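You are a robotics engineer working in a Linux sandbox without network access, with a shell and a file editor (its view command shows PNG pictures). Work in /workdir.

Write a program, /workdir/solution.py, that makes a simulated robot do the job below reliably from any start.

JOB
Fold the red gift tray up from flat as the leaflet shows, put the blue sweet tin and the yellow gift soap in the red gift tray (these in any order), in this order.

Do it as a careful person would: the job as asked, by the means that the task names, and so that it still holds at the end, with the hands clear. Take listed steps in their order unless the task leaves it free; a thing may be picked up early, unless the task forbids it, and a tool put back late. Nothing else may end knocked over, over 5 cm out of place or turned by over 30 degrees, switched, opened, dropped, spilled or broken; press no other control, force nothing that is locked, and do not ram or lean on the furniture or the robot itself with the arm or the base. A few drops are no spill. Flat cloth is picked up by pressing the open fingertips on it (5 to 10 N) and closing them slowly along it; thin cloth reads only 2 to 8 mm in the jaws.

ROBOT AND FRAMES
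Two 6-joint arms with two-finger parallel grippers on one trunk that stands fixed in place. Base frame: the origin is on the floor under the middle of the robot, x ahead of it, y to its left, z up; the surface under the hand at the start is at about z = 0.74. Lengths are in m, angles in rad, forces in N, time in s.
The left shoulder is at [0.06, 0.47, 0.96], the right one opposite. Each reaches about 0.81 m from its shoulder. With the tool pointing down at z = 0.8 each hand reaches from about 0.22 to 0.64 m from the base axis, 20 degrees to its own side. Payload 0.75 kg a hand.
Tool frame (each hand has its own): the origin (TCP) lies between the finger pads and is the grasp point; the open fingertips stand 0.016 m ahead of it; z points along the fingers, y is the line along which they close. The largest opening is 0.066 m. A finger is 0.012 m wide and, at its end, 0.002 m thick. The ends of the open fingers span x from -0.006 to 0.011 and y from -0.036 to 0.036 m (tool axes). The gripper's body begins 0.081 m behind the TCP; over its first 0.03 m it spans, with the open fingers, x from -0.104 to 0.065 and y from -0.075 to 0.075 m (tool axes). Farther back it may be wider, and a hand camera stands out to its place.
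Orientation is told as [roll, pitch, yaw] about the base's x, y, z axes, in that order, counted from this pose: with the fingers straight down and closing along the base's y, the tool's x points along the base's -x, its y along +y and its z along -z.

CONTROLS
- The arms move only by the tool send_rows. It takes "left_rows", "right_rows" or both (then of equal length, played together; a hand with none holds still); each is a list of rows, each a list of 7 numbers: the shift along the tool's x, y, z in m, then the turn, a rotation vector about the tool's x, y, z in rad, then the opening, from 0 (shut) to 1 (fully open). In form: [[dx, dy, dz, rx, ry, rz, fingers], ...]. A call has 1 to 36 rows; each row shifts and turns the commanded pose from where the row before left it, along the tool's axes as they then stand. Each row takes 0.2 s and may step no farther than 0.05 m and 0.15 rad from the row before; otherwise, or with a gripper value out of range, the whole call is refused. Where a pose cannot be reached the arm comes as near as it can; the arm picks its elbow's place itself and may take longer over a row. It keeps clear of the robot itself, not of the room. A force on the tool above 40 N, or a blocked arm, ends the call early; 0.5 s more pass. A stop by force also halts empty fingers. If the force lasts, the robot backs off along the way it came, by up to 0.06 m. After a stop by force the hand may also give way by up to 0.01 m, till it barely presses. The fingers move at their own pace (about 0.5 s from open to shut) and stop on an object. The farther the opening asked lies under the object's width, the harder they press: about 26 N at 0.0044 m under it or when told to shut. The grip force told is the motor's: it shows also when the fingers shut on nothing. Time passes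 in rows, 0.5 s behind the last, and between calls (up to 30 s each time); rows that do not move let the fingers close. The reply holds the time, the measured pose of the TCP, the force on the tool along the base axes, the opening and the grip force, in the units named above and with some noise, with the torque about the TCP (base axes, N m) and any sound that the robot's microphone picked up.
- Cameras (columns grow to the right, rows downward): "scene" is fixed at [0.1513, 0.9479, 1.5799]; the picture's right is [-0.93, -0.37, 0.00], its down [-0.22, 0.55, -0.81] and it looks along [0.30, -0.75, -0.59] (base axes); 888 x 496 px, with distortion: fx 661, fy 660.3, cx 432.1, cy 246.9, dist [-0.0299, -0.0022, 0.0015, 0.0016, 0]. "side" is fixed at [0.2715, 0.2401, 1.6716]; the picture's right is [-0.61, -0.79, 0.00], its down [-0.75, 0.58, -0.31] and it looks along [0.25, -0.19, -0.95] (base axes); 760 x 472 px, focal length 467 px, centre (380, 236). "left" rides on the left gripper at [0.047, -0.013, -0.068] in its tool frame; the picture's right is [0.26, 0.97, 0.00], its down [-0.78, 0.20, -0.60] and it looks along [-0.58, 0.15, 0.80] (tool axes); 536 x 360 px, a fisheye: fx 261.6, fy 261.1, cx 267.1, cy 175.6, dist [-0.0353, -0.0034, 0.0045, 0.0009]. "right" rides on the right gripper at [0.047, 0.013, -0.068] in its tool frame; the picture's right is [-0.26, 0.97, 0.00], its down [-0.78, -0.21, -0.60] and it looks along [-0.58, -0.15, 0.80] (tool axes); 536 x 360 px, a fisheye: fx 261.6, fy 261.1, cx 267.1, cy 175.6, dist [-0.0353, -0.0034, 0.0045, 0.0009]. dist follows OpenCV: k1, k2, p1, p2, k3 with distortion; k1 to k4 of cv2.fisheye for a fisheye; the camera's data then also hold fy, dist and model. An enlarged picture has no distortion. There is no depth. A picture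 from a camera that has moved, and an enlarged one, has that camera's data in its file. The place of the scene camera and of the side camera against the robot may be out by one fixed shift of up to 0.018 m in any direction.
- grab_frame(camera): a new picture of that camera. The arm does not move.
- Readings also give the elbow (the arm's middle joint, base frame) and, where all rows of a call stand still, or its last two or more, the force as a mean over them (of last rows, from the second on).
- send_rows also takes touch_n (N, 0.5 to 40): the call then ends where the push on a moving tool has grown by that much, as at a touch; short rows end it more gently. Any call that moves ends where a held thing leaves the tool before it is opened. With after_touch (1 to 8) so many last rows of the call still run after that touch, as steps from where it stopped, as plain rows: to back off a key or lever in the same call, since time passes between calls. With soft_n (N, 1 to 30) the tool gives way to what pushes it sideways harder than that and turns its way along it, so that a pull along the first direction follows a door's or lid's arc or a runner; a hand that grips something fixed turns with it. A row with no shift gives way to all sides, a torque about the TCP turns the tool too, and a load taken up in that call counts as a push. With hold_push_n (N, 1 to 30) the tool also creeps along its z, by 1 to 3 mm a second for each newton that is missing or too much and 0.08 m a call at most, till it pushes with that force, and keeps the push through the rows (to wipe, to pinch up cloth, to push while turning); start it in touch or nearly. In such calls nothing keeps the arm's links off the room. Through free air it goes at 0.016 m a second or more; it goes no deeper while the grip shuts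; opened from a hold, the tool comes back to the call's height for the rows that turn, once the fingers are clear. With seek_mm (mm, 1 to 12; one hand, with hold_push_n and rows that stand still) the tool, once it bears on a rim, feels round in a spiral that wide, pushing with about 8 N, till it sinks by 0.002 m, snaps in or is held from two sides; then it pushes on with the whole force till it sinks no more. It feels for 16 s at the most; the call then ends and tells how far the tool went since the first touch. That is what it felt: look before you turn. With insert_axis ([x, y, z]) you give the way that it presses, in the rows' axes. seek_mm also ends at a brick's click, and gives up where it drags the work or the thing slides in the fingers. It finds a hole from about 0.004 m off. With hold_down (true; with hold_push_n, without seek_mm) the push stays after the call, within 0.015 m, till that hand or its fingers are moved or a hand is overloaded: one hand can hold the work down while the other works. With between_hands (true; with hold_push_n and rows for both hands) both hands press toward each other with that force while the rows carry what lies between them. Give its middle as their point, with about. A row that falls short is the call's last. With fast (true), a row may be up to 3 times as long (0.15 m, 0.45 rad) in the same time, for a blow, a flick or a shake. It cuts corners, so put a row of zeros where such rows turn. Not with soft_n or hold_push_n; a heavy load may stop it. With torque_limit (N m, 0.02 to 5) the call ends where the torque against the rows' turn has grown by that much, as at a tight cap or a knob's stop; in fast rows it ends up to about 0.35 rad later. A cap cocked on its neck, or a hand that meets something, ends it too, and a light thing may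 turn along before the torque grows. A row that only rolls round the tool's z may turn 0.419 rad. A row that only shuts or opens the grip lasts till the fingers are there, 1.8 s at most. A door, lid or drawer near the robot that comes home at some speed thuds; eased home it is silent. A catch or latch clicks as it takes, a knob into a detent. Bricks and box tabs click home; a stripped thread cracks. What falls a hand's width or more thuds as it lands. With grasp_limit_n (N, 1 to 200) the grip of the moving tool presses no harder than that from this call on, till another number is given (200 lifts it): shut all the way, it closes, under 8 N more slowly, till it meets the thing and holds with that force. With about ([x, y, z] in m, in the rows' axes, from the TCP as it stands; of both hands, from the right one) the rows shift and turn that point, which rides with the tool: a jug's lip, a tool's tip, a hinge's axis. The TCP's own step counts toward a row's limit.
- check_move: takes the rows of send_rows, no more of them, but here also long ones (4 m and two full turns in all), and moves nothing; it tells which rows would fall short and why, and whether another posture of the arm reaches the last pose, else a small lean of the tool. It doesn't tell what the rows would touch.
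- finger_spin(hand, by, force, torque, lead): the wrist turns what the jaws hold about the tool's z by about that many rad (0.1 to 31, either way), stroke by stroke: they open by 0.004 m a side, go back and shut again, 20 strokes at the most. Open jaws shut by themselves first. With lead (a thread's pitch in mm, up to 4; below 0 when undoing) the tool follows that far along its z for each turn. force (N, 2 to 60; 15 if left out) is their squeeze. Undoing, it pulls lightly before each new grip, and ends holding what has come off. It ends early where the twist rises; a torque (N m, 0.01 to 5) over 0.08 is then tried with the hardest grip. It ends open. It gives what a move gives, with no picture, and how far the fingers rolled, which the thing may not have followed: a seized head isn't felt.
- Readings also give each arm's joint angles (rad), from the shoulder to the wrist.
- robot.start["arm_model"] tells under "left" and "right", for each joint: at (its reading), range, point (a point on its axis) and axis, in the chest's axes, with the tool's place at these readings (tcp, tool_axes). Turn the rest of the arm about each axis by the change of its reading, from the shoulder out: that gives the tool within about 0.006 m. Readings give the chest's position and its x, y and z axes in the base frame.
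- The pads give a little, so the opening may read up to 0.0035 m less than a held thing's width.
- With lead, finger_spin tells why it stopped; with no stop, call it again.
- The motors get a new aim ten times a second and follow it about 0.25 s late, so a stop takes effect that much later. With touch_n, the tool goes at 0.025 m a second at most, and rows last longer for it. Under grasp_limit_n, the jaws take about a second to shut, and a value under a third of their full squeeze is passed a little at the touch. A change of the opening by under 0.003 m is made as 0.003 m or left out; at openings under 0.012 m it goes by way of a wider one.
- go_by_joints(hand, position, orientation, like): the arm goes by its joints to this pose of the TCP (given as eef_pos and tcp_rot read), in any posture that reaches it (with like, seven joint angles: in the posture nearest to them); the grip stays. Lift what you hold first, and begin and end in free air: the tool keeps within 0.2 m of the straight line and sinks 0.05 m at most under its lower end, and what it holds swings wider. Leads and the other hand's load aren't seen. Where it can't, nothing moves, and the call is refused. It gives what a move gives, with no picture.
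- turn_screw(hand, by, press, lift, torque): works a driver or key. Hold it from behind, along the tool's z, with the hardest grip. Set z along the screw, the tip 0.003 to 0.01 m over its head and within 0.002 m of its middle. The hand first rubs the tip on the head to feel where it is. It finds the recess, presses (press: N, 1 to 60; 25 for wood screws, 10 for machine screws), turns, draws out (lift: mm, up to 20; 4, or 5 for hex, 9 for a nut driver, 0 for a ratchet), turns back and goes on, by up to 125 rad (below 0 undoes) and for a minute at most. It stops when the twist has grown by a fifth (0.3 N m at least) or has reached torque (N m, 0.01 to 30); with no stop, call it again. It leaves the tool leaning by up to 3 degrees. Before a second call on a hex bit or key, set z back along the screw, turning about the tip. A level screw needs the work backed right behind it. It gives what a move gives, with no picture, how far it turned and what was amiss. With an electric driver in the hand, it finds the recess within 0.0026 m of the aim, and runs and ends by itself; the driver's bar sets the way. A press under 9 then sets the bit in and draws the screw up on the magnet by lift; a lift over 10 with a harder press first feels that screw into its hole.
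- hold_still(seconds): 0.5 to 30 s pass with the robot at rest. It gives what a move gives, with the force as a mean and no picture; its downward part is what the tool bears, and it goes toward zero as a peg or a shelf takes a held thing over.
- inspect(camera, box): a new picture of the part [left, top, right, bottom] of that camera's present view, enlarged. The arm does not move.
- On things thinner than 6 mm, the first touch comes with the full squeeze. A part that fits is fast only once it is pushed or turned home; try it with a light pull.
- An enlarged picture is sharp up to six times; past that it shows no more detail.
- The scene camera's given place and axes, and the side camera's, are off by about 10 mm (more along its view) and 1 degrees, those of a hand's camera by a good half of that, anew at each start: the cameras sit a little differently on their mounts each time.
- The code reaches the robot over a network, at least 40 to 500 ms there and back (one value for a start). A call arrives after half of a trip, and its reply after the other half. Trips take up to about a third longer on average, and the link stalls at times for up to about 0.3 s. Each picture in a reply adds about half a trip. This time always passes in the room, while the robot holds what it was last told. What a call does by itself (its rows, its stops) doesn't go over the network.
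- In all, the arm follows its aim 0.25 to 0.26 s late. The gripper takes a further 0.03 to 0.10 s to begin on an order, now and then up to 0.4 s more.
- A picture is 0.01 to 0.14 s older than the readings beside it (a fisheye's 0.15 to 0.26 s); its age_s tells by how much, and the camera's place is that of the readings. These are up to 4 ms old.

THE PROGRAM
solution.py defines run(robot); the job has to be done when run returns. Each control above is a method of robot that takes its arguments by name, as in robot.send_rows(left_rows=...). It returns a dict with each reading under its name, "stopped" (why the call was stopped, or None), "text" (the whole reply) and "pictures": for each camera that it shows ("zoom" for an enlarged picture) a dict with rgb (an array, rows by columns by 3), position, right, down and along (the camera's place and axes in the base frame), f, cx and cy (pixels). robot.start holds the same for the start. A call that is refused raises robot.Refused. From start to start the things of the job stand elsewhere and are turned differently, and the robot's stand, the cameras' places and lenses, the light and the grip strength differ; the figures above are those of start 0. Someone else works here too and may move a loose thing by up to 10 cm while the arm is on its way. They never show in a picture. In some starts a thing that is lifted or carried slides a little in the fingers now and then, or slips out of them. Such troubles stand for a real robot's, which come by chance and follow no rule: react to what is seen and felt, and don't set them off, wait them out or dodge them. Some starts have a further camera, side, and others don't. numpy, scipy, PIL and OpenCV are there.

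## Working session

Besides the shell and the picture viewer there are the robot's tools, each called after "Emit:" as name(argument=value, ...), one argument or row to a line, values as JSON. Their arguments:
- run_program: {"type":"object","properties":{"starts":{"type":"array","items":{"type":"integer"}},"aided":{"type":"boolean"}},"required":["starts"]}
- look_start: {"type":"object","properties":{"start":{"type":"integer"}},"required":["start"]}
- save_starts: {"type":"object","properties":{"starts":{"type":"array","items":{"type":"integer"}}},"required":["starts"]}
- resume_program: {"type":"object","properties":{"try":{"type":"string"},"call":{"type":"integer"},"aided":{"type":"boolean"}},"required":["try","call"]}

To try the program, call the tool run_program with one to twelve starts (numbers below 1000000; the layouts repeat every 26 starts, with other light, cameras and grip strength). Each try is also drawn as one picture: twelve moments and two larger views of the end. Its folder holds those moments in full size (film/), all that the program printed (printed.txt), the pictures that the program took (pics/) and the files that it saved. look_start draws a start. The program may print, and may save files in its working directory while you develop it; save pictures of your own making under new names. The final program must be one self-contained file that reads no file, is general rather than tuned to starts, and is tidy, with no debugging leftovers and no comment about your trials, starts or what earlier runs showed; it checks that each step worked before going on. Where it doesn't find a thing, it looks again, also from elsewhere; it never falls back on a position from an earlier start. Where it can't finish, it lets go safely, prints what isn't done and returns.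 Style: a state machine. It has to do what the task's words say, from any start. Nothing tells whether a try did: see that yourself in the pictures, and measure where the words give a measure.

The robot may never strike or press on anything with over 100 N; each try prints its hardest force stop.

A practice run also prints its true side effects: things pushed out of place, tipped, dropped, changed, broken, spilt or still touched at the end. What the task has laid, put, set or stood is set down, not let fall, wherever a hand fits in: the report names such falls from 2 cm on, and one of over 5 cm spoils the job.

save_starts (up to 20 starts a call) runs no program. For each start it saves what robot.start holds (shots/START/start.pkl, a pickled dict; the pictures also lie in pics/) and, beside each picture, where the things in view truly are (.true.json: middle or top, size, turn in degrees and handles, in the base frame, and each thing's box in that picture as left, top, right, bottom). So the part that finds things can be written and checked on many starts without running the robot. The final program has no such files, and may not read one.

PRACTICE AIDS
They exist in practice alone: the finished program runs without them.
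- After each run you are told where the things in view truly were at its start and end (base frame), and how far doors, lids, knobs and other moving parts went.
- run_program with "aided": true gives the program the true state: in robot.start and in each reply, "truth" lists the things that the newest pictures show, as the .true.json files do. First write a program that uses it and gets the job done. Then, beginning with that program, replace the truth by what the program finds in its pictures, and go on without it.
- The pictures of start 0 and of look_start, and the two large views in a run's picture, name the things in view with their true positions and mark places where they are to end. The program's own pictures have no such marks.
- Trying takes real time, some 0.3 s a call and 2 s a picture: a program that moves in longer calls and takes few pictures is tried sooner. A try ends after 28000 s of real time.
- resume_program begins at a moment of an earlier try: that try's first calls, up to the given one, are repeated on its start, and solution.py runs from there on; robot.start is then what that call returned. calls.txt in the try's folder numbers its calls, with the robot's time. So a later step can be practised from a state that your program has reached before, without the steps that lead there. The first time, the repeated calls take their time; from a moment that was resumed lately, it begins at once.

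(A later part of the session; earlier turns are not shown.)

```bash
cd /workdir; wc -l src/*.py; cat src/a_arm.py
```

```text
   433 src/a_arm.py
    37 src/b2_cal.py
   401 src/b_vision.py
   690 src/c_steps.py
     2 src/d_run.py
   104 src/dev.py
    72 src/e.py
     7 src/ed.py
    21 src/k1.py
     9 src/k2.py
    18 src/k3.py
    10 src/k4.py
    14 src/k5.py
    12 src/k6.py
    14 src/k7.py
    41 src/mock.py
    22 src/tv1.py
    15 src/tv2.py
    15 src/tv3.py
    43 src/tv4.py
    14 src/tv5.py
     9 src/tv6.py
  2003 total
"""Folds the red gift tray up from its flat blank and puts the sweet tin and the gift soap in it.

The job is a state machine (class Job). Its hub, 'survey', measures the tray and the two gifts in
fresh pictures and picks the first step that is still open, so every step is checked before the
next one begins, and a step that did not hold is simply done again.
"""
import re
from collections import Counter
from dataclasses import dataclass, replace
from itertools import product

import cv2
import numpy as np
from scipy.optimize import least_squares
from scipy.spatial import cKDTree
from scipy.spatial.transform import Rotation

# ------------------------------------------------------------------------------------ geometry

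HANDS = ('left', 'right')
SIDE = {'left': 1, 'right': -1}
OTHER = {'left': 'right', 'right': 'left'}
AHEAD, LEFT, UP = np.eye(3)
TABLE = 0.74
OPEN = 0.066
TIP = np.array([0.0025, 0.0, 0.016])        # middle between the fingertips, in the tool frame
FINGERS_DOWN = np.diag([-1.0, 1.0, -1.0])
DEG = np.pi / 180


class Trouble(Exception):
    """A step cannot go on; the job lets go, looks again and decides anew."""


def norm(vector):
    return float(np.linalg.norm(vector))


def unit(vector):
    return np.asarray(vector, float) / max(norm(vector), 1e-9)


def polar(angle):
    return np.array([np.cos(angle), np.sin(angle)])


def turned(rotation_vector):
    return cv2.Rodrigues(np.asarray(rotation_vector, float))[0]


def turn_of(matrix):
    return Rotation.from_matrix(matrix).as_rotvec()


def pointing(fingers, closing):
    """The tool's axes for fingers that point one way and close along another."""
    z = unit(fingers)
    y = unit(closing - z * (closing @ z))
    return np.column_stack([np.cross(y, z), y, z])


@dataclass(frozen=True)
class Pose:
    """Where the fingertips are to be, how far apart, and with what force they are to push."""
    tip: np.ndarray
    rot: np.ndarray
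    width: float = 0.0
    force: np.ndarray = 0.0

    def but(self, shift=0.0, **changes):
        return replace(self, **{'tip': self.tip + shift, **changes})

    def finger(self, toward):
        """The tip of the finger that lies on the given side."""
        closing = self.rot[:, 1]
        return self.tip + np.sign(closing @ toward) * closing * self.width / 2

    def by_finger(self, toward):
        """This pose, shifted so that the finger on the given side stands where the middle was."""
        return self.but(self.tip - self.finger(toward))

    def blend(self, other, share):
        return Pose(self.tip + share * (other.tip - self.tip),
                    self.rot @ turned(share * turn_of(self.rot.T @ other.rot)),
                    self.width + share * (other.width - self.width),
                    self.force + share * (other.force - self.force))


class Frame:
    """Axes on the table top: x across the tray, away from the robot; y along it, to the left."""

    def __init__(self, x, y, yaw):
        self.yaw = yaw
        self.origin = np.array([x, y, TABLE])
        self.axes = turned(UP * yaw)
        self.across, self.along = self.axes.T[:2]

    def at(self, x, y, z):
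        return self.origin + self.axes @ (x, y, z)

    def local(self, point):
        return (point - self.origin) @ self.axes

    def blend(self, other, share):
        x, y, _ = self.origin + share * (other.origin - self.origin)
        return Frame(x, y, self.yaw + share * (other.yaw - self.yaw))


# ---------------------------------------------------------------------------------------- arms

def box_surface(*spans):
    grid = np.meshgrid(*[np.linspace(a, b, int((b - a) / 0.008) + 2) for a, b in spans])
    points = np.stack([g.ravel() for g in grid], 1)
    return points[np.any([np.isclose(points[:, i], e) for i, s in enumerate(spans) for e in s], 0)]


GRIPPER_BODY = np.vstack([box_surface((-0.022, 0.022), (-0.075, 0.075), (-0.100, -0.072)),
                          box_surface((0.030, 0.065), (-0.030, 0.030), (-0.100, -0.060)),
                          box_surface((-0.104, -0.020), (-0.028, 0.028), (-0.140, -0.085)),
                          box_surface((-0.035, 0.035), (-0.040, 0.040), (-0.220, -0.100))]) - TIP
FINGER = np.array([(side * (0.006 + 0.29 * min(back, 0.065)), y, -back)
                   for back in np.linspace(0, 0.088, 15) for side in (-1, 0, 1)
                   for y in (0.087 * back, 0.002 + min(0.47 * back, 0.03))])
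JOINTS = [0, 1, 3, 4, 5, 6]                             # the third listed joint does not exist
STIFFNESS = np.array([100, 200, 300, 40, 60, 20.0])     # N m / rad
FRICTION_LAG = np.array([3, 18, 7, 4, 4, 4]) * 1e-3     # rad
SAG = np.array([0, -21, -7, 1, -1, 0]) * 1e-3           # rad


def hand_points(pose):
    finger = FINGER + (0, pose.width / 2, 0)
    return np.vstack([GRIPPER_BODY, finger, finger * (1, -1, 1)]) @ pose.rot.T + pose.tip


def room_gap(pose):
    """The room between the gripper's body and the table, the leaflet and the robot's stand."""
    x, y, z = (GRIPPER_BODY @ pose.rot.T + pose.tip).T
    return np.min([z - TABLE, np.maximum(x - 0.18, z - 0.86),
                   np.maximum(0.61 + 0.45 * (z - TABLE) - x, np.abs(y) - 0.13)])


class Arm:
    """One arm: its kinematics, the errors of its readings, and what it was last told."""

    def __init__(self, start, hand):
        model = start['arm_model'][hand]
        chest, axes = np.array(start['chest position']), np.array(start['chest axes'])
        self.hand = hand
        self.home = np.array(model['at'])[JOINTS]
        self.limits = np.array(model['range'])[JOINTS].T
        self.points = np.array(model['point'])[JOINTS] @ axes + chest
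        self.axes = np.array([unit(a) for a in np.array(model['axis'])[JOINTS] @ axes])
        self.tcp = np.array(model['tcp']) @ axes + chest
        self.rot = Rotation.from_matrix((np.array(model['tool_axes']) @ axes).T).as_matrix()
        self.shoulder = self.points[1]
        self.errors = np.zeros(15)      # joint offsets, base shift, camera shift, camera turn
        self.take(start)
        self.resync()
        self.goal, self.q_goal = self.pose, self.q
        picture = start['pictures'][hand]
        tcp, rot = self.read
        self.camera_place = (picture['position'] - tcp) @ rot
        self.camera_axes = rot.T @ camera_axes(picture)

    def chain(self, q):
        """The TCP, the tool's axes, and each joint's point and axis."""
        rot, shift, points, axes = np.eye(3), np.zeros(3), [], []
        for point, axis, angle in zip(self.points, self.axes, q - self.home):
            points.append(rot @ point + shift)
            axes.append(rot @ axis)
            rot = rot @ turned(axis * angle)
            shift = points[-1] - rot @ point
        return rot @ self.tcp + shift, rot @ self.rot, np.array(points), np.array(axes)

    def solve(self, tcp, rot, q, offsets=0.0):
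        """Joint readings near q that give this TCP, or None."""
        for _ in range(60):
            now, now_rot, points, axes = self.chain(q + offsets)
            miss = np.r_[tcp - now, 0.3 * cv2.Rodrigues(rot @ now_rot.T)[0].ravel()]
            if norm(miss) < 5e-5:
                break
            jacobian = np.vstack([np.cross(axes, now - points).T, 0.3 * axes.T])
            step = jacobian.T @ np.linalg.solve(jacobian @ jacobian.T + 2e-5 * np.eye(6), miss)
            q = np.clip(q + step * min(1, 0.4 / np.abs(step).max()), *self.limits)
        return q if norm(miss) < 1e-3 else None

    def true_pose(self, q, errors=None):
        errors = self.errors if errors is None else errors
        tcp, rot = self.chain(q + errors[:6])[:2]
        return Pose(tcp + rot @ TIP + errors[6:9], rot)

    def true_camera(self, q, errors=None):
        errors = self.errors if errors is None else errors
        pose = self.true_pose(q, errors)
        return (pose.tip + pose.rot @ (self.camera_place + errors[9:12] - TIP),
                pose.rot @ turned(errors[12:]) @ self.camera_axes)

    def joints_for(self, pose, near=None):
        """Joint readings for a true pose, near the given ones or else with the elbow up."""
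        tcp = pose.tip - pose.rot @ TIP - self.errors[6:9]
        if near is None:
            bearing = [np.arctan2(*(p - self.shoulder)[1::-1]) for p in (tcp, self.tcp)]
            near = np.array([self.home[0] + (bearing[0] - bearing[1]) * self.axes[0, 2],
                             0.5, 1.0, 0.0, 1.4, 0.0])
            _, rot, _, axes = self.chain(near)
            rest = rot.T @ pose.rot
            roll = np.arctan2(rest[1, 0] - rest[0, 1], rest[0, 0] + rest[1, 1])
            near[5] = np.clip(roll * np.sign(axes[5] @ rot[:, 2]), -3, 3)
        return self.solve(tcp, pose.rot, near, self.errors[:6])

    def command_for(self, q, force, sliding):
        """The TCP to ask for, so that the soft joints come to q and push with the force."""
        tcp, rot, points, axes = self.chain(q)
        torques = np.cross(axes, tcp + rot @ TIP - points) @ (force + np.zeros(3))
        return self.chain(q + torques / STIFFNESS + SAG + sliding * FRICTION_LAG)[:2]

    def take(self, reply):
        def reading(name):
            return np.array(reply[f'{self.hand}_{name}'])
        self.read = (reading('eef_pos'),
                     Rotation.from_euler('xyz', reading('tcp_rot')).as_matrix() @ FINGERS_DOWN)
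        q = reading('joint angles')[JOINTS]
        exact = self.solve(*self.read, q)
        self.q = q if exact is None else exact
        self.width = float(reading('gripper_width'))

    def resync(self):
        """After a stop the robot holds the arm about where it stands."""
        self.command, self.adrift = self.command_for(self.q, 0.0, 0), True

    def anchor(self):
        """Takes the place that the fingertips have really got to as the goal."""
        self.goal = self.goal.but(tip=self.pose.tip)
        q = self.joints_for(self.goal, self.q)
        self.q_goal = self.q if q is None else q
        return self.goal

    @property
    def pose(self):
        return self.true_pose(self.q).but(width=min(self.width, OPEN))

    def solid(self, pose, q):
        """Points on the hand, and along the forearm."""
        points = self.chain(q)[2]
        return hand_points(pose), np.linspace(points[2], points[4], 12)

    def bulk(self):
        """Balls (x, y, z, radius) that together hold the whole arm."""
        points, pose = self.chain(self.q)[2], self.pose
        joints = [*points[[1, 2, 4]], pose.tip - 0.15 * pose.rot[:, 2]]
        links = np.vstack([np.linspace(a, b, 14) for a, b in zip(joints, joints[1:])])
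        return np.vstack([np.pad(links, ((0, 0), (0, 1)), constant_values=0.065),
                          np.pad(hand_points(pose)[::2], ((0, 0), (0, 1)), constant_values=0.016)])


def arm_gap(one, other):
    (hand, forearm), (other_hand, other_forearm) = one, other
    tree, other_tree = cKDTree(hand), cKDTree(other_hand)
    return min(tree.query(other_hand, distance_upper_bound=0.1)[0].min(),
               tree.query(other_forearm)[0].min() - 0.045,
               other_tree.query(forearm)[0].min() - 0.045)


class Body:
    """Moves both arms along true fingertip poses."""

    def __init__(self, robot):
        self.robot = robot
        self.arms = {hand: Arm(robot.start, hand) for hand in HANDS}
        self.clicks = 0

    def call(self, control, **arguments):
        try:
            reply = getattr(self.robot, control)(**arguments)
        except self.robot.Refused as refusal:
            raise Trouble(f'{control} was refused: {refusal}')
        self.clicks += ''.join(re.findall(r'heard:.*', reply['text'])).count('click')
        if 'left_eef_pos' in reply:
            for arm in self.arms.values():
                arm.take(reply)
        return reply

    def wait(self, seconds):
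        self.call('hold_still', seconds=seconds)

    def margin(self, hand, poses, other=None):
        """How much room is left along these poses; negative where they are out of reach."""
        arm, fellow = self.arms[hand], self.arms[OTHER[hand]]
        q = fellow.q_goal if other is None else fellow.joints_for(other)
        if q is None:
            return -1.0
        obstacle, q, least = fellow.solid(other or fellow.goal, q), None, 0.03
        for pose in poses:
            q = arm.joints_for(pose, q)
            if q is None:
                return -1.0
            least = min(least, arm_gap(arm.solid(pose, q), obstacle), room_gap(pose) + 0.01,
                        0.01 + 0.05 * (arm.limits[1, 5] - abs(q[5])), 0.06 * (q[2] - 0.1))
        return least

    def move(self, paths, step=0.025, turn=0.11, unstick=True, dwell=2, rest=True, **options):
        """Takes each hand through its poses, in rows no longer than step and turn."""
        paths = {hand: [self.arms[hand].goal] + (path if isinstance(path, list) else [path])
                 for hand, path in paths.items()}
        counts = np.max([[int(np.ceil(max(norm(b.tip - a.tip) / step, norm(b.force - a.force) / 6,
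                                          norm(turn_of(a.rot.T @ b.rot)) / turn, 1) - 1e-6))
                          for a, b in zip(path, path[1:])] for path in paths.values()], 0)
        commands, ends = {}, {}
        for hand, path in paths.items():
            arm, commands[hand] = self.arms[hand], []
            q, sliding = arm.q_goal, 0
            for a, b, count in zip(path, path[1:], counts):
                for share in np.arange(1, count + 1) / count:
                    pose, before = a.blend(b, share), q
                    q = arm.joints_for(pose, q)
                    if q is None:
                        raise Trouble(f'the {hand} hand cannot reach {pose.tip.round(3)}')
                    sliding = np.clip((q - before) / 0.0015, -1, 1) * unstick
                    commands[hand].append((*arm.command_for(q, pose.force, sliding), pose.width))
            commands[hand] += commands[hand][-1:] * dwell
            commands[hand] += [(*arm.command_for(q, pose.force, 0), pose.width)] * rest
            ends[hand] = path[-1], q
        for hand, end in ends.items():
            self.arms[hand].goal, self.arms[hand].q_goal = end
        self.play(commands, options)

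    def play(self, commands, options):
        """Sends commanded poses as rows; goes on where a springy hold gave way."""
        total, done = len(next(iter(commands.values()))), 0
        idle = {hand: [(*arm.command, arm.goal.width)] * total for hand, arm in self.arms.items()}
        while done < total:
            rows, sources = {hand: [] for hand in commands}, []
            while done < total:
                steps = {hand: (self.arms[hand].command, path[done])
                         for hand, path in commands.items()}
                parts = 1 + int(max(max(norm(b[0] - a[0]) / 0.049,
                                        norm(turn_of(a[1].T @ b[1])) / 0.149)
                                    for a, b in steps.values()))
                if len(sources) + parts > 36:
                    break
                for hand, ((tcp, rot), (new_tcp, new_rot, width)) in steps.items():
                    twist = turn_of(rot.T @ new_rot) / parts
                    for part in range(parts):
                        shift = (new_tcp - tcp) @ rot @ turned(twist * part) / parts
                        rows[hand].append(np.r_[shift, twist, np.clip(width / OPEN, 0, 1)].tolist())
                    self.arms[hand].command = new_tcp, new_rot
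                sources += [done] * parts
                done += 1
            reply = self.call('send_rows', **{f'{h}_rows': r for h, r in rows.items()}, **options)
            row = re.search(r'stopped in row (\d+)', reply['text'])
            if reply['stopped'] and row and 'held thing' in reply['text']:
                done = max(0, min(sources[int(row.group(1)) - 1], total - 2))
                commands = {**idle, **commands}
                for arm in self.arms.values():
                    arm.resync()
            elif reply['stopped'] or 'out of reach' in reply['text']:
                for hand, arm in self.arms.items():
                    if reply['stopped'] or f'{hand} hand out of reach' in reply['text']:
                        arm.resync()
                    arm.goal, arm.q_goal = arm.pose.but(width=arm.goal.width), arm.q
                raise Trouble(reply['stopped'] or 'a pose was out of reach')

    def grip(self, hand, width, limit=200):
        arm = self.arms[hand]
        arm.goal = arm.goal.but(width=width)
        self.play({hand: [(*arm.command, width)]}, {'grasp_limit_n': limit})
        return arm.width

    def rise(self, hands, height=0.1):
        """Takes the force off and goes straight up."""
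        slack = {hand: self.arms[hand].goal.but(force=0.0) for hand in hands}
        self.move({hand: [pose, above(pose, height)] for hand, pose in slack.items()},
                  dwell=0, rest=False)

    def fly(self, goals, height=0.1):
        """Rises, swings over to each goal along a line in joint space, and comes down on it."""
        paths = {}
        for hand, goal in goals.items():
            arm = self.arms[hand]
            first, last = above(arm.goal, height), above(goal, height)
            start, end = arm.joints_for(first, arm.q_goal), arm.joints_for(last)
            if start is None or end is None:
                raise Trouble(f'the {hand} hand finds no way to {goal.tip.round(3)}')
            paths[hand] = [first]
            for share in np.arange(1, 7) / 6:
                rot = arm.true_pose(start + share * (end - start)).rot
                paths[hand].append(first.blend(last, share).but(rot=rot))
                if arm.joints_for(paths[hand][-1], start + share * (end - start)) is None:
                    paths[hand][-1] = paths[hand][-1].but(
                        tip=arm.true_pose(start + share * (end - start)).tip)
            paths[hand].append(goal)
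        self.move(paths, step=0.04, turn=0.14)

    def rejoin(self, hand):
        """Rows are relative: in free air, one absolute move makes the commanded pose known again."""
        arm = self.arms[hand]
        tcp, rot = arm.command
        self.call('go_by_joints', hand=hand, position=tcp.tolist(),
                  orientation=Rotation.from_matrix(rot @ FINGERS_DOWN).as_euler('xyz').tolist(),
                  like=np.insert(arm.q, 2, 0).tolist())
        arm.adrift = False

    def creep(self, goals, lead, tolerance=0.002, axes=(1, 1, 0)):
        """Closes the gap that friction leaves to each goal along the axes, by a lead at most."""
        for _ in range(4):
            misses = {h: (goal.tip - self.arms[h].pose.tip) * axes for h, goal in goals.items()}
            if max(map(norm, misses.values())) < tolerance:
                break
            ahead = {h: self.arms[h].goal.tip + misses[h] - goal.tip for h, goal in goals.items()}
            self.move({h: goal.but(unit(ahead[h]) * min(norm(ahead[h]), lead))
                       for h, goal in goals.items()}, step=0.004, unstick=False, rest=False)

    def land(self, goals, way, force=5):
        """Sets the fingers down; one that is off along the way is lifted and set down anew."""
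        aims = goals
        for _ in range(4):
            self.move({hand: aim.but(UP * 0.012) for hand, aim in aims.items()}, step=0.006, dwell=0)
            self.move({hand: aim.but(force=-force * UP) for hand, aim in aims.items()}, step=0.004)
            misses = {hand: (goals[hand].tip - self.arms[hand].pose.tip) @ way for hand in aims}
            aims = {hand: aims[hand].but(miss * way) for hand, miss in misses.items()
                    if abs(miss) > 0.0016}
            if not aims:
                break


def upright(pose):
    return pose.but(rot=pointing(-UP, pose.rot[:, 1]))


def above(pose, height):
    return pose.but(UP * max(0, TABLE + height - pose.tip[2]), force=0.0)
```

```bash
cd /workdir; cat src/b_vision.py
```

```text
# -------------------------------------------------------------------------------------- vision

def camera_axes(picture):
    return np.column_stack([picture[name] for name in ('right', 'down', 'along')])


class View:
    """A picture with its camera; doubt is how far the camera's place and axes may be off."""

    def __init__(self, picture, place, axes, doubt, balls):
        self.lens, self.place, self.axes, self.doubt = picture, place, axes, doubt
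        self.rgb = cv2.GaussianBlur(picture['rgb'].astype(np.float32), (0, 0), 0.7)
        self.size = self.rgb.shape[1::-1]
        self.colours = {}
        self.arms = np.zeros(self.size[::-1], np.uint8)     # where the arms may hide the view
        balls = balls[(balls[:, :3] - place) @ axes[:, 2] > balls[:, 3] + 0.01]
        radii = picture['f'] * balls[:, 3] / ((balls[:, :3] - place) @ axes[:, 2]) + 4
        for pixel, radius in zip(self.project(balls[:, :3]).astype(int).tolist(), radii):
            cv2.circle(self.arms, pixel, int(radius), 1, -1)

    def project(self, points, nudge=np.zeros(6)):
        """Pixels of points, for the camera shifted and turned by nudge."""
        x, y, z = ((points - self.place - nudge[:3]) @ turned(nudge[3:]) @ self.axes).T
        lens = self.lens
        if lens.get('model') == 'fisheye':
            radius = np.hypot(x, y) + 1e-9
            angle = np.minimum(np.arctan2(radius, z), 1.5)
            scale = angle * np.polyval([*lens['dist'][::-1], 1], angle ** 2) / radius
            x, y = x * scale, y * scale
        else:
            x, y = (np.clip(c / np.maximum(z, 1e-3), -1.3, 1.3) for c in (x, y))
            k1, k2, p1, p2, k3 = lens.get('dist', np.zeros(5))
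            r2 = x * x + y * y
            scale = np.polyval([k3, k2, k1, 1], r2)
            x, y = (x * scale + 2 * p1 * x * y + p2 * (r2 + 2 * x * x),
                    y * scale + 2 * p2 * x * y + p1 * (r2 + 2 * y * y))
        return np.stack([lens['cx'] + lens['f'] * x, lens['cy'] + lens.get('fy', lens['f']) * y], -1)

    def colour(self, name):
        """How far each pixel has the colour (0 to 1), and the evidence for it (-1 to 1).

        The evidence is zero on pixels that are too dark to tell, or may show an arm.
        """
        if name not in self.colours:
            white = np.percentile(self.rgb[::4, ::4].min(-1), 90)
            bright = self.rgb[::4, ::4][self.rgb[::4, ::4].min(-1) >= white].mean(0)
            r, g, b = np.moveaxis(self.rgb / bright, -1, 0)
            strength = {'red': lambda: (r - np.maximum(g, b)) / (r + 0.06) / 0.37,
                        'blue': lambda: np.minimum((b - r) / (b + 0.12) / 0.36,
                                                   (b - g) / (b + 0.12) / 0.15),
                        'cool': lambda: ((b - 0.6 * r) / (r + 0.15) / 0.15
                                         * ((b > 0.3) | (self.arms == 0))),
                        'yellow': lambda: np.minimum((g - b) / (g + 0.12) / 0.24,
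                                                     (g / (r + 0.01) - 0.4) / 0.25)}[name]()
            share = np.clip(0.5 + 1.3 * (strength - 1), 0, 1)
            plain = np.maximum(r, np.maximum(g, b)) > np.where(self.arms, 0.4, 0.09)
            self.colours[name] = share, np.where((share > 0.5) | plain, 2 * share - 1, 0)
        return self.colours[name]


def sample(image, pixels):
    if pixels.size == 0:
        return np.zeros(pixels.shape[:-1])
    return cv2.remap(image.astype(np.float32), pixels.astype(np.float32), None, cv2.INTER_LINEAR)


class Shape:
    """A thing of one colour made of flat faces; found by fitting its outline to pictures.

    With a lid, the first face has no dependable colour and is left out of account.
    """

    def __init__(self, colour, faces, spacing, lid=False):
        self.colour, self.lid, self.points = colour, lid, np.vstack(faces)
        ends = np.cumsum([len(face) for face in faces])
        self.loops = [np.arange(end - len(face), end) for face, end in zip(faces, ends)]
        marks = []
        for loop in self.loops:
            for a, b in zip(loop, np.roll(loop, -1)):
                count = round(norm(self.points[a] - self.points[b]) / spacing)
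                if not (lid and np.all(self.points[[a, b], 2] == self.points[0, 2])):
                    marks += [(a, b, (k + 0.5) / count) for k in range(count)]
        self.first, self.second, self.share = map(np.array, zip(*marks))

    def corners(self, state):
        return self.points @ frame_of(state).axes.T + (state['x'], state['y'], TABLE + state['z'])

    def marks(self, corners, further=0.0):
        """Evenly spaced points on all edges."""
        first = corners[self.first]
        return first + (corners[self.second] - first) * (self.share[:, None] + further)

    def fill(self, size, corners, to_pixels):
        """The silhouette: 1 on the coloured faces, 2 on a lid."""
        mask = np.zeros(size[::-1], np.uint8)
        between = np.linspace(0, 1, 4, endpoint=False)[:, None]
        rims = [corners[loop, None] + between * (corners[np.roll(loop, -1)] - corners[loop])[:, None]
                for loop in self.loops]
        pixels = (to_pixels(np.vstack(rims).reshape(-1, 3)) * 16).astype(np.int32)
        for loop in self.loops[::-1]:
            cv2.fillPoly(mask, [pixels[4 * loop[0]:4 * loop[-1] + 4]],
                         2 if self.lid and loop[0] == 0 else 1, shift=4)
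        return mask

    def outline(self, view, corners, nudge):
        """The marks on the silhouette: their numbers, pixels and outward normals."""
        pixels = view.project(self.marks(corners), nudge)
        along = view.project(self.marks(corners, 0.01), nudge) - pixels
        normals = along[:, ::-1] * (1, -1) / (np.linalg.norm(along, axis=1, keepdims=True) + 1e-9)
        mask = self.fill(view.size, corners, lambda points: view.project(points, nudge)) > 0
        ahead, behind = (sample(mask, pixels[:, None] + normals[:, None] * way).mean(1)
                         for way in ([[2], [4]], [[-2], [-4]]))
        keep = (np.abs(ahead - behind) > 0.7) & np.all(
            (pixels > 5) & (pixels < np.subtract(view.size, 6)), 1)
        return np.flatnonzero(keep), pixels[keep], (normals * np.sign(behind - ahead)[:, None])[keep]

    def edges(self, view, pixels, normals, reach):
        """Along each normal: the offset of the nearest colour edge, if found, if in plain sight."""
        offsets = np.arange(-reach - 2, reach + 2.1, 0.5)
        lines = pixels[:, None] + normals[:, None] * offsets[:, None]
        share, evidence = (sample(image, lines) for image in view.colour(self.colour))
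        crossing = ((share[:, 4:-5] >= 0.5) & (share[:, 5:-4] < 0.5)
                    & (evidence[:, :-9] > 0.2) & (evidence[:, 9:] < -0.4))
        best = np.argmin(np.where(crossing, np.abs(offsets[4:-5]), 1e3), 1)
        rows, middle = np.arange(len(pixels)), len(offsets) // 2
        inner, outer = share[rows, best + 4], share[rows, best + 5]
        plain = (np.abs(evidence[:, [middle - 6, middle + 6]]) > 0.3).all(1)
        return (offsets[best + 4] + 0.5 * (inner - 0.5) / np.maximum(inner - outer, 1e-3),
                crossing[rows, best], plain | crossing[rows, best])

    def aim(self, view, state, reach):
        """The turn of the camera, within reach pixels, that lays the outline on the thing."""
        _, pixels, normals = self.outline(view, self.corners(state), np.zeros(6))
        evidence = view.colour(self.colour)[1]
        shifts = np.array(list(product(np.arange(-reach, reach + 1, 3.0), repeat=2)))[:, None]
        scores = (sample(evidence, pixels - 4 * normals + shifts)
                  - sample(evidence, pixels + 4 * normals + shifts)).sum(1)
        right, down = shifts[np.argmax(scores), 0] / view.lens['f']
        return np.r_[0, 0, 0, view.axes @ (down, -right, 0)]

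    def fit(self, views, state, doubts, search=0):
        """Refines the named parts of the state, and the cameras, by the edges in the views."""
        count = len(doubts)
        spread = np.r_[list(doubts.values()), np.repeat([view.doubt for view in views], 3)]
        change = np.zeros(len(spread))
        if search:
            change[count:] = np.concatenate([self.aim(view, state, search) for view in views])

        def unpack(values):
            return ({**state, **{key: state[key] + v for key, v in zip(doubts, values)}},
                    values[count:].reshape(-1, 6))

        def misses(values):
            trial, nudges = unpack(values)
            marks = self.marks(self.corners(trial))
            return np.concatenate([((view.project(marks[numbers], nudge) - pixels) * normals).sum(1)
                                   for view, nudge, (numbers, pixels, normals)
                                   in zip(views, nudges, targets)])

        for reach in (14, 14, 9, 9, 6, 4, 3, 3):
            trial, nudges = unpack(change)
            targets, seen = [], 0
            for view, nudge in zip(views, nudges):
                numbers, pixels, normals = self.outline(view, self.corners(trial), nudge)
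                offsets, found, plain = self.edges(view, pixels, normals, reach)
                targets.append([a[found] for a in (numbers, pixels + normals * offsets[:, None],
                                                   normals)])
                seen += plain.sum()
            miss = misses(change)
            slopes = np.stack([misses(change + 1e-5 * e) - miss
                               for e in np.eye(len(change))], 1) / 1e-5
            step = np.zeros(len(change))
            for _ in range(4):
                weights = 0.5 / (1 + ((miss + slopes @ step) * 4 / reach) ** 2)
                certainty = slopes.T @ (slopes * weights[:, None]) + np.diag(spread ** -2.0)
                step = -np.linalg.solve(certainty, slopes.T @ (weights * miss) + change / spread ** 2)
            change = change + step
        good = int((np.abs(miss + slopes @ step) < 1.5).sum())
        return Fit(*unpack(change), good, good / max(seen, 1), certainty)

    def covered(self, views, state):
        """For each view, the evidence for the colour on the pixels of the silhouette."""
        corners = self.corners(state)
        return [view.colour(self.colour)[1][self.fill(view.size, corners, view.project) == 1]
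                for view in views]

    def overlap(self, views, state):
        return sum(evidence.sum() for evidence in self.covered(views, state))

    def search(self, views, state, yaws):
        """The place and turn on the whole table at which the silhouette matches best."""
        cell, corners = 0.004, self.corners(state)
        level, half = corners[:, 2].mean(), int(np.ptp(corners[:, :2], axis=0).max() / cell * 0.7) + 12
        xs, ys = np.arange(0.2, 0.76, cell), np.arange(-0.45, 0.55, cell)
        grid = np.stack(np.meshgrid(xs, ys, level, indexing='ij'), -1).reshape(-1, 3)
        maps = [sample(view.colour(self.colour)[1], view.project(grid).reshape(len(xs), -1, 2))
                for view in views]
        best = -np.inf, state
        for yaw in yaws:
            corners, scores = self.corners({**state, 'yaw': yaw}), 0
            for view, evidence in zip(views, maps):
                def on_map(points, eye=view.place):
                    hits = eye + (points - eye) * (eye[2] - level) / (eye[2] - points[:, 2:])
                    return (hits[:, 1::-1] - (state['y'], state['x'])) / cell + half
                mask = self.fill((2 * half + 1,) * 2, corners, on_map)
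                inside, ring = mask == 1, cv2.dilate(mask, np.ones((7, 7), np.uint8)) * (mask == 0) > 0
                pattern = inside / (inside.sum() + 10) - ring / (ring.sum() + 10)
                scores = scores + cv2.filter2D(evidence, -1, pattern, borderType=cv2.BORDER_CONSTANT)
            row, column = np.unravel_index(np.argmax(scores), scores.shape)
            if scores[row, column] > best[0]:
                best = scores[row, column], {**state, 'x': xs[row], 'y': ys[column], 'yaw': yaw}
        return best[1]


@dataclass
class Fit:
    state: dict
    nudges: np.ndarray      # for each view, the shift and turn of its camera
    good: int               # marks that lie on an edge in a picture
    share: float            # ... out of those in plain sight
    certainty: np.ndarray


def frame_of(state):
    return Frame(state['x'], state['y'], state['yaw'])


def prism(outline, height):
    """The top and the sides of an upright prism."""
    low, high = (np.column_stack([outline, np.full(len(outline), z)]) for z in (0, height))
    return [high] + [np.array([low[k - 1], low[k], high[k], high[k - 1]]) for k in range(len(low))]


WALL_HINGE, WALL = 0.071, 0.052             # half the base's width; the height of all walls
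EAR_HINGE, END_HINGE = 0.1033, 0.1058       # distances from the middle, along the tray
FLAP_EDGE, CARD = 0.213, 0.0016
WALLS = {'near wall': -1, 'far wall': 1}


class Blank(Shape):
    """The tray: panels that hang on each other by creases. Its state holds each crease's angle."""

    def __init__(self):
        self.panels = {'base': (None, None, None)}      # parent, a point on the crease, its axis
        faces = [[(-71, -105.8), (71, -105.8), (71, 105.8), (-71, 105.8)]]
        for wall, side in WALLS.items():
            self.panels[wall] = 'base', side * WALL_HINGE * AHEAD, -side * LEFT
            faces.append(np.multiply([(71, -103.3), (123, -103.3), (123, 103.3), (71, 103.3)], (side, 1)))
            for hand, end in SIDE.items():
                self.panels[f'{wall} {hand} ear'] = wall, end * EAR_HINGE * LEFT, end * AHEAD
                faces.append(np.multiply([(72.6, 103.3), (121.4, 103.3), (117.7, 146), (105.4, 169.6),
                                          (76.5, 169.6), (73, 165.5)], (side, end)))
        for hand, end in SIDE.items():
            parent = 'base'
            for part, y0, y1, x0, x1 in (('outer', 105.8, 157.8, 71.4, 71.4),
                                         ('top', 157.8, 162.6, 68.6, 68.4),
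                                         ('inner', 162.6, 213.0, 68.4, 65.5)):
                self.panels[f'{hand} {part}'] = parent, end * y0 / 1000 * LEFT, end * AHEAD
                faces.append(np.multiply([(-x0, y0), (x0, y0), (x1, y1), (-x1, y1)], (1, end)))
                parent = f'{hand} {part}'
        self.creases = list(self.panels)[1:]
        super().__init__('red', [np.pad(face, ((0, 0), (0, 1))) / 1000 for face in faces], 0.006)

    def corners(self, state):
        base = frame_of(state)
        placed, corners = {'base': (base.axes, base.at(0, 0, CARD / 2 + state['z']))}, []
        for (name, (parent, point, axis)), loop in zip(self.panels.items(), self.loops):
            if parent:
                (rot, shift), fold = placed[parent], turned(axis * state[name])
                placed[name] = rot @ fold, shift + rot @ (point - fold @ point)
            corners.append(self.points[loop] @ placed[name][0].T + placed[name][1])
        return np.vstack(corners)


TRAY = Blank()
TIN_HEIGHT, SOAP_HEIGHT, LID_RING = 0.04, 0.032, 0.0212
ROUND = [0.027 * polar(angle) for angle in np.arange(0, 360, 22.5) * DEG]
OBLONG = [(-0.0375, -0.025), (0.0375, -0.025), (0.0375, 0.025), (-0.0375, 0.025)]
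TIN, SOAP = 'blue sweet tin', 'yellow gift soap'
# The tin mirrors: its side is blue when seen from afar, its lid when seen from above.
GIFT_SHAPES = {TIN: [Shape('blue', prism(ROUND, TIN_HEIGHT), 0.005, lid=True),
                     Shape('blue', prism(ROUND, TIN_HEIGHT)[:1], 0.004)],
               SOAP: [Shape('yellow', prism(OBLONG, SOAP_HEIGHT), 0.005)]}
GIFT_TOPS = {TIN: ('cool', TIN_HEIGHT), SOAP: ('yellow', SOAP_HEIGHT)}      # as seen beside red


class Eyes:
    """Takes pictures, and tells from them where the things are."""

    def __init__(self, body):
        self.body = body
        self.scene_nudge = np.zeros(6)
        self.calibrated = False

    def view(self, camera):
        picture = self.body.call('grab_frame', camera=camera)['pictures'][camera]
        balls = np.vstack([arm.bulk() for arm in self.body.arms.values()])
        if camera == 'scene':
            return View(picture, picture['position'] + self.scene_nudge[:3],
                        turned(self.scene_nudge[3:]) @ camera_axes(picture),
                        (0.003, 0.003) if self.calibrated else (0.015, 0.02), balls)
        arm = self.body.arms[camera]
        return View(picture, *arm.true_camera(arm.q),
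                    (0.0012, 0.004) if self.calibrated else (0.02, 0.07), balls)

    @staticmethod
    def find_gift(name, views, last=None):
        """The gift's state, or None: anywhere on the table, or else near where it last was."""
        yaws = [0.0] if name == TIN else np.arange(0, 180, 15) * DEG
        doubts = {'x': 0.02, 'y': 0.02, 'yaw': 1e-3 if name == TIN else 0.3}
        fits = []
        for shape in GIFT_SHAPES[name]:
            guess = shape.search(views, last or {'x': 0.45, 'y': 0.0, 'z': 0.0, 'yaw': 0.0}, yaws)
            for start in [shape.search(views, guess, yaws)] + [last] * bool(last):
                fit = shape.fit(views, start, doubts)
                if fit.good >= 18 and any((evidence > 0).sum() > 0.4 * len(evidence) + 20
                                          for evidence in shape.covered(views, fit.state)):
                    fits.append(fit)
                    break
        return max(fits, key=lambda fit: fit.good * fit.share).state if fits else None

    @staticmethod
    def find_lid(view, near):
        """The tin's state from the gold ring on its lid, which shows from close by even in glare."""
        cell, half = 0.001, 150
        xs, ys = (near[key] + cell * np.arange(-half, half + 1) for key in 'xy')
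        grid = np.stack(np.meshgrid(xs, ys, TABLE + TIN_HEIGHT, indexing='ij'), -1).reshape(-1, 3)
        red, _, blue = np.moveaxis(view.rgb, -1, 0)
        gold = sample((red - blue) / (red + blue + 30), view.project(grid).reshape(len(xs), -1, 2))

        def most(angle, *offsets):
            shifts = [(LID_RING + offset) / cell * polar(angle) for offset in offsets]
            return np.max([cv2.warpAffine(gold, np.c_[np.eye(2), s], gold.shape) for s in shifts], 0)

        ridges = [most(angle, -0.0005, 0, 0.0005) - most(angle, -0.0025, 0.0025)
                  for angle in np.arange(0, 360, 15) * DEG]
        scores = np.percentile(ridges, 25, axis=0)
        row, column = np.unravel_index(np.argmax(scores), scores.shape)
        return {**near, 'x': xs[row], 'y': ys[column]} if scores.max() > 0.02 else None

    @staticmethod
    def find_inside(name, views, tray):
        """The state of a gift whose top shows against the red inside of the tray, or None."""
        colour, height = GIFT_TOPS[name]
        places = np.array([tray.at(x / 1000, y / 1000, height)
                           for x, y in product(range(-45, 46, 5), range(-80, 81, 5))])
        disc = np.array([(x / 1000, y / 1000, 0) for x, y in product(range(-20, 21, 4), repeat=2)
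                         if np.hypot(x, y) <= 20])
        points = (places[:, None] + disc).reshape(-1, 3)
        shares = np.mean([sample(view.colour(colour)[0],
                                 view.project(points).reshape(len(places), -1, 2)).mean(1)
                          for view in views], 0)
        x, y, _ = places[np.argmax(shares)]
        return {'x': x, 'y': y, 'z': 0.0, 'yaw': tray.yaw} if shares.max() > 0.35 else None

    @staticmethod
    def find_tray(views, expected, upright):
        """The tray's place and crease angles, or None; upright names creases that are known."""
        def refine(state):
            known = {crease: 0.0 for crease in TRAY.creases if state[crease] < 9 * DEG}
            known.update({crease: rest * DEG for crease in TRAY.creases for rest in (0, 88)
                          if 'ear' in crease.split() and abs(state[crease] - rest * DEG) < 20 * DEG})
            known.update(dict.fromkeys(upright, 89 * DEG))
            doubts = {crease: 0.01 if crease in known or crease.endswith(('top', 'inner')) else 0.1
                      for crease in TRAY.creases}
            return TRAY.fit(views, {**state, **known}, {'x': 0.02, 'y': 0.02, 'yaw': 0.15, **doubts})

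        def choose(state):
            for choices in CREASE_CHOICES:
                if not set(choices[0]) & set(upright):
                    trials = [state] + [{**state, **choice} for choice in choices]
                    scores = [TRAY.overlap(views, trial) - 2 * sum(
                        abs(trial[k] - state[k]) for k in choices[0]) / DEG for trial in trials]
                    state = trials[int(np.argmax(scores))]
            return state

        def settle(state):
            for _ in range(2):
                state = choose(refine(state).state)
            return refine(state)

        fits = [settle(expected)]
        if fits[0].share < 0.9 or fits[0].good < 150:
            fits.append(settle(TRAY.search(views, expected, np.arange(-85, 90, 5) * DEG)))
        best = max(fits, key=lambda fit: TRAY.overlap(views, fit.state))
        return best if best.share >= 0.7 and best.good >= 60 else None


def end_state(hand, outer, curl):
    return {f'{hand} outer': outer * DEG, f'{hand} top': curl / 2 * DEG,
            f'{hand} inner': curl / 2 * DEG}


LOCKED, SPRUNG = (90, 180), (52, 108)       # an end wall's angle and its curl, in degrees
CREASE_CHOICES = (
    [[{wall: a * DEG} for a in range(0, 121, 10)] for wall in WALLS]
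    + [[{f'{wall} {hand} ear': a * DEG} for a in range(0, 121, 15)] for wall in WALLS for hand in HANDS]
    + [[end_state(hand, *end) for end in [*product(range(0, 61, 15), (0, 54, 108)), LOCKED]]
       for hand in HANDS])
```

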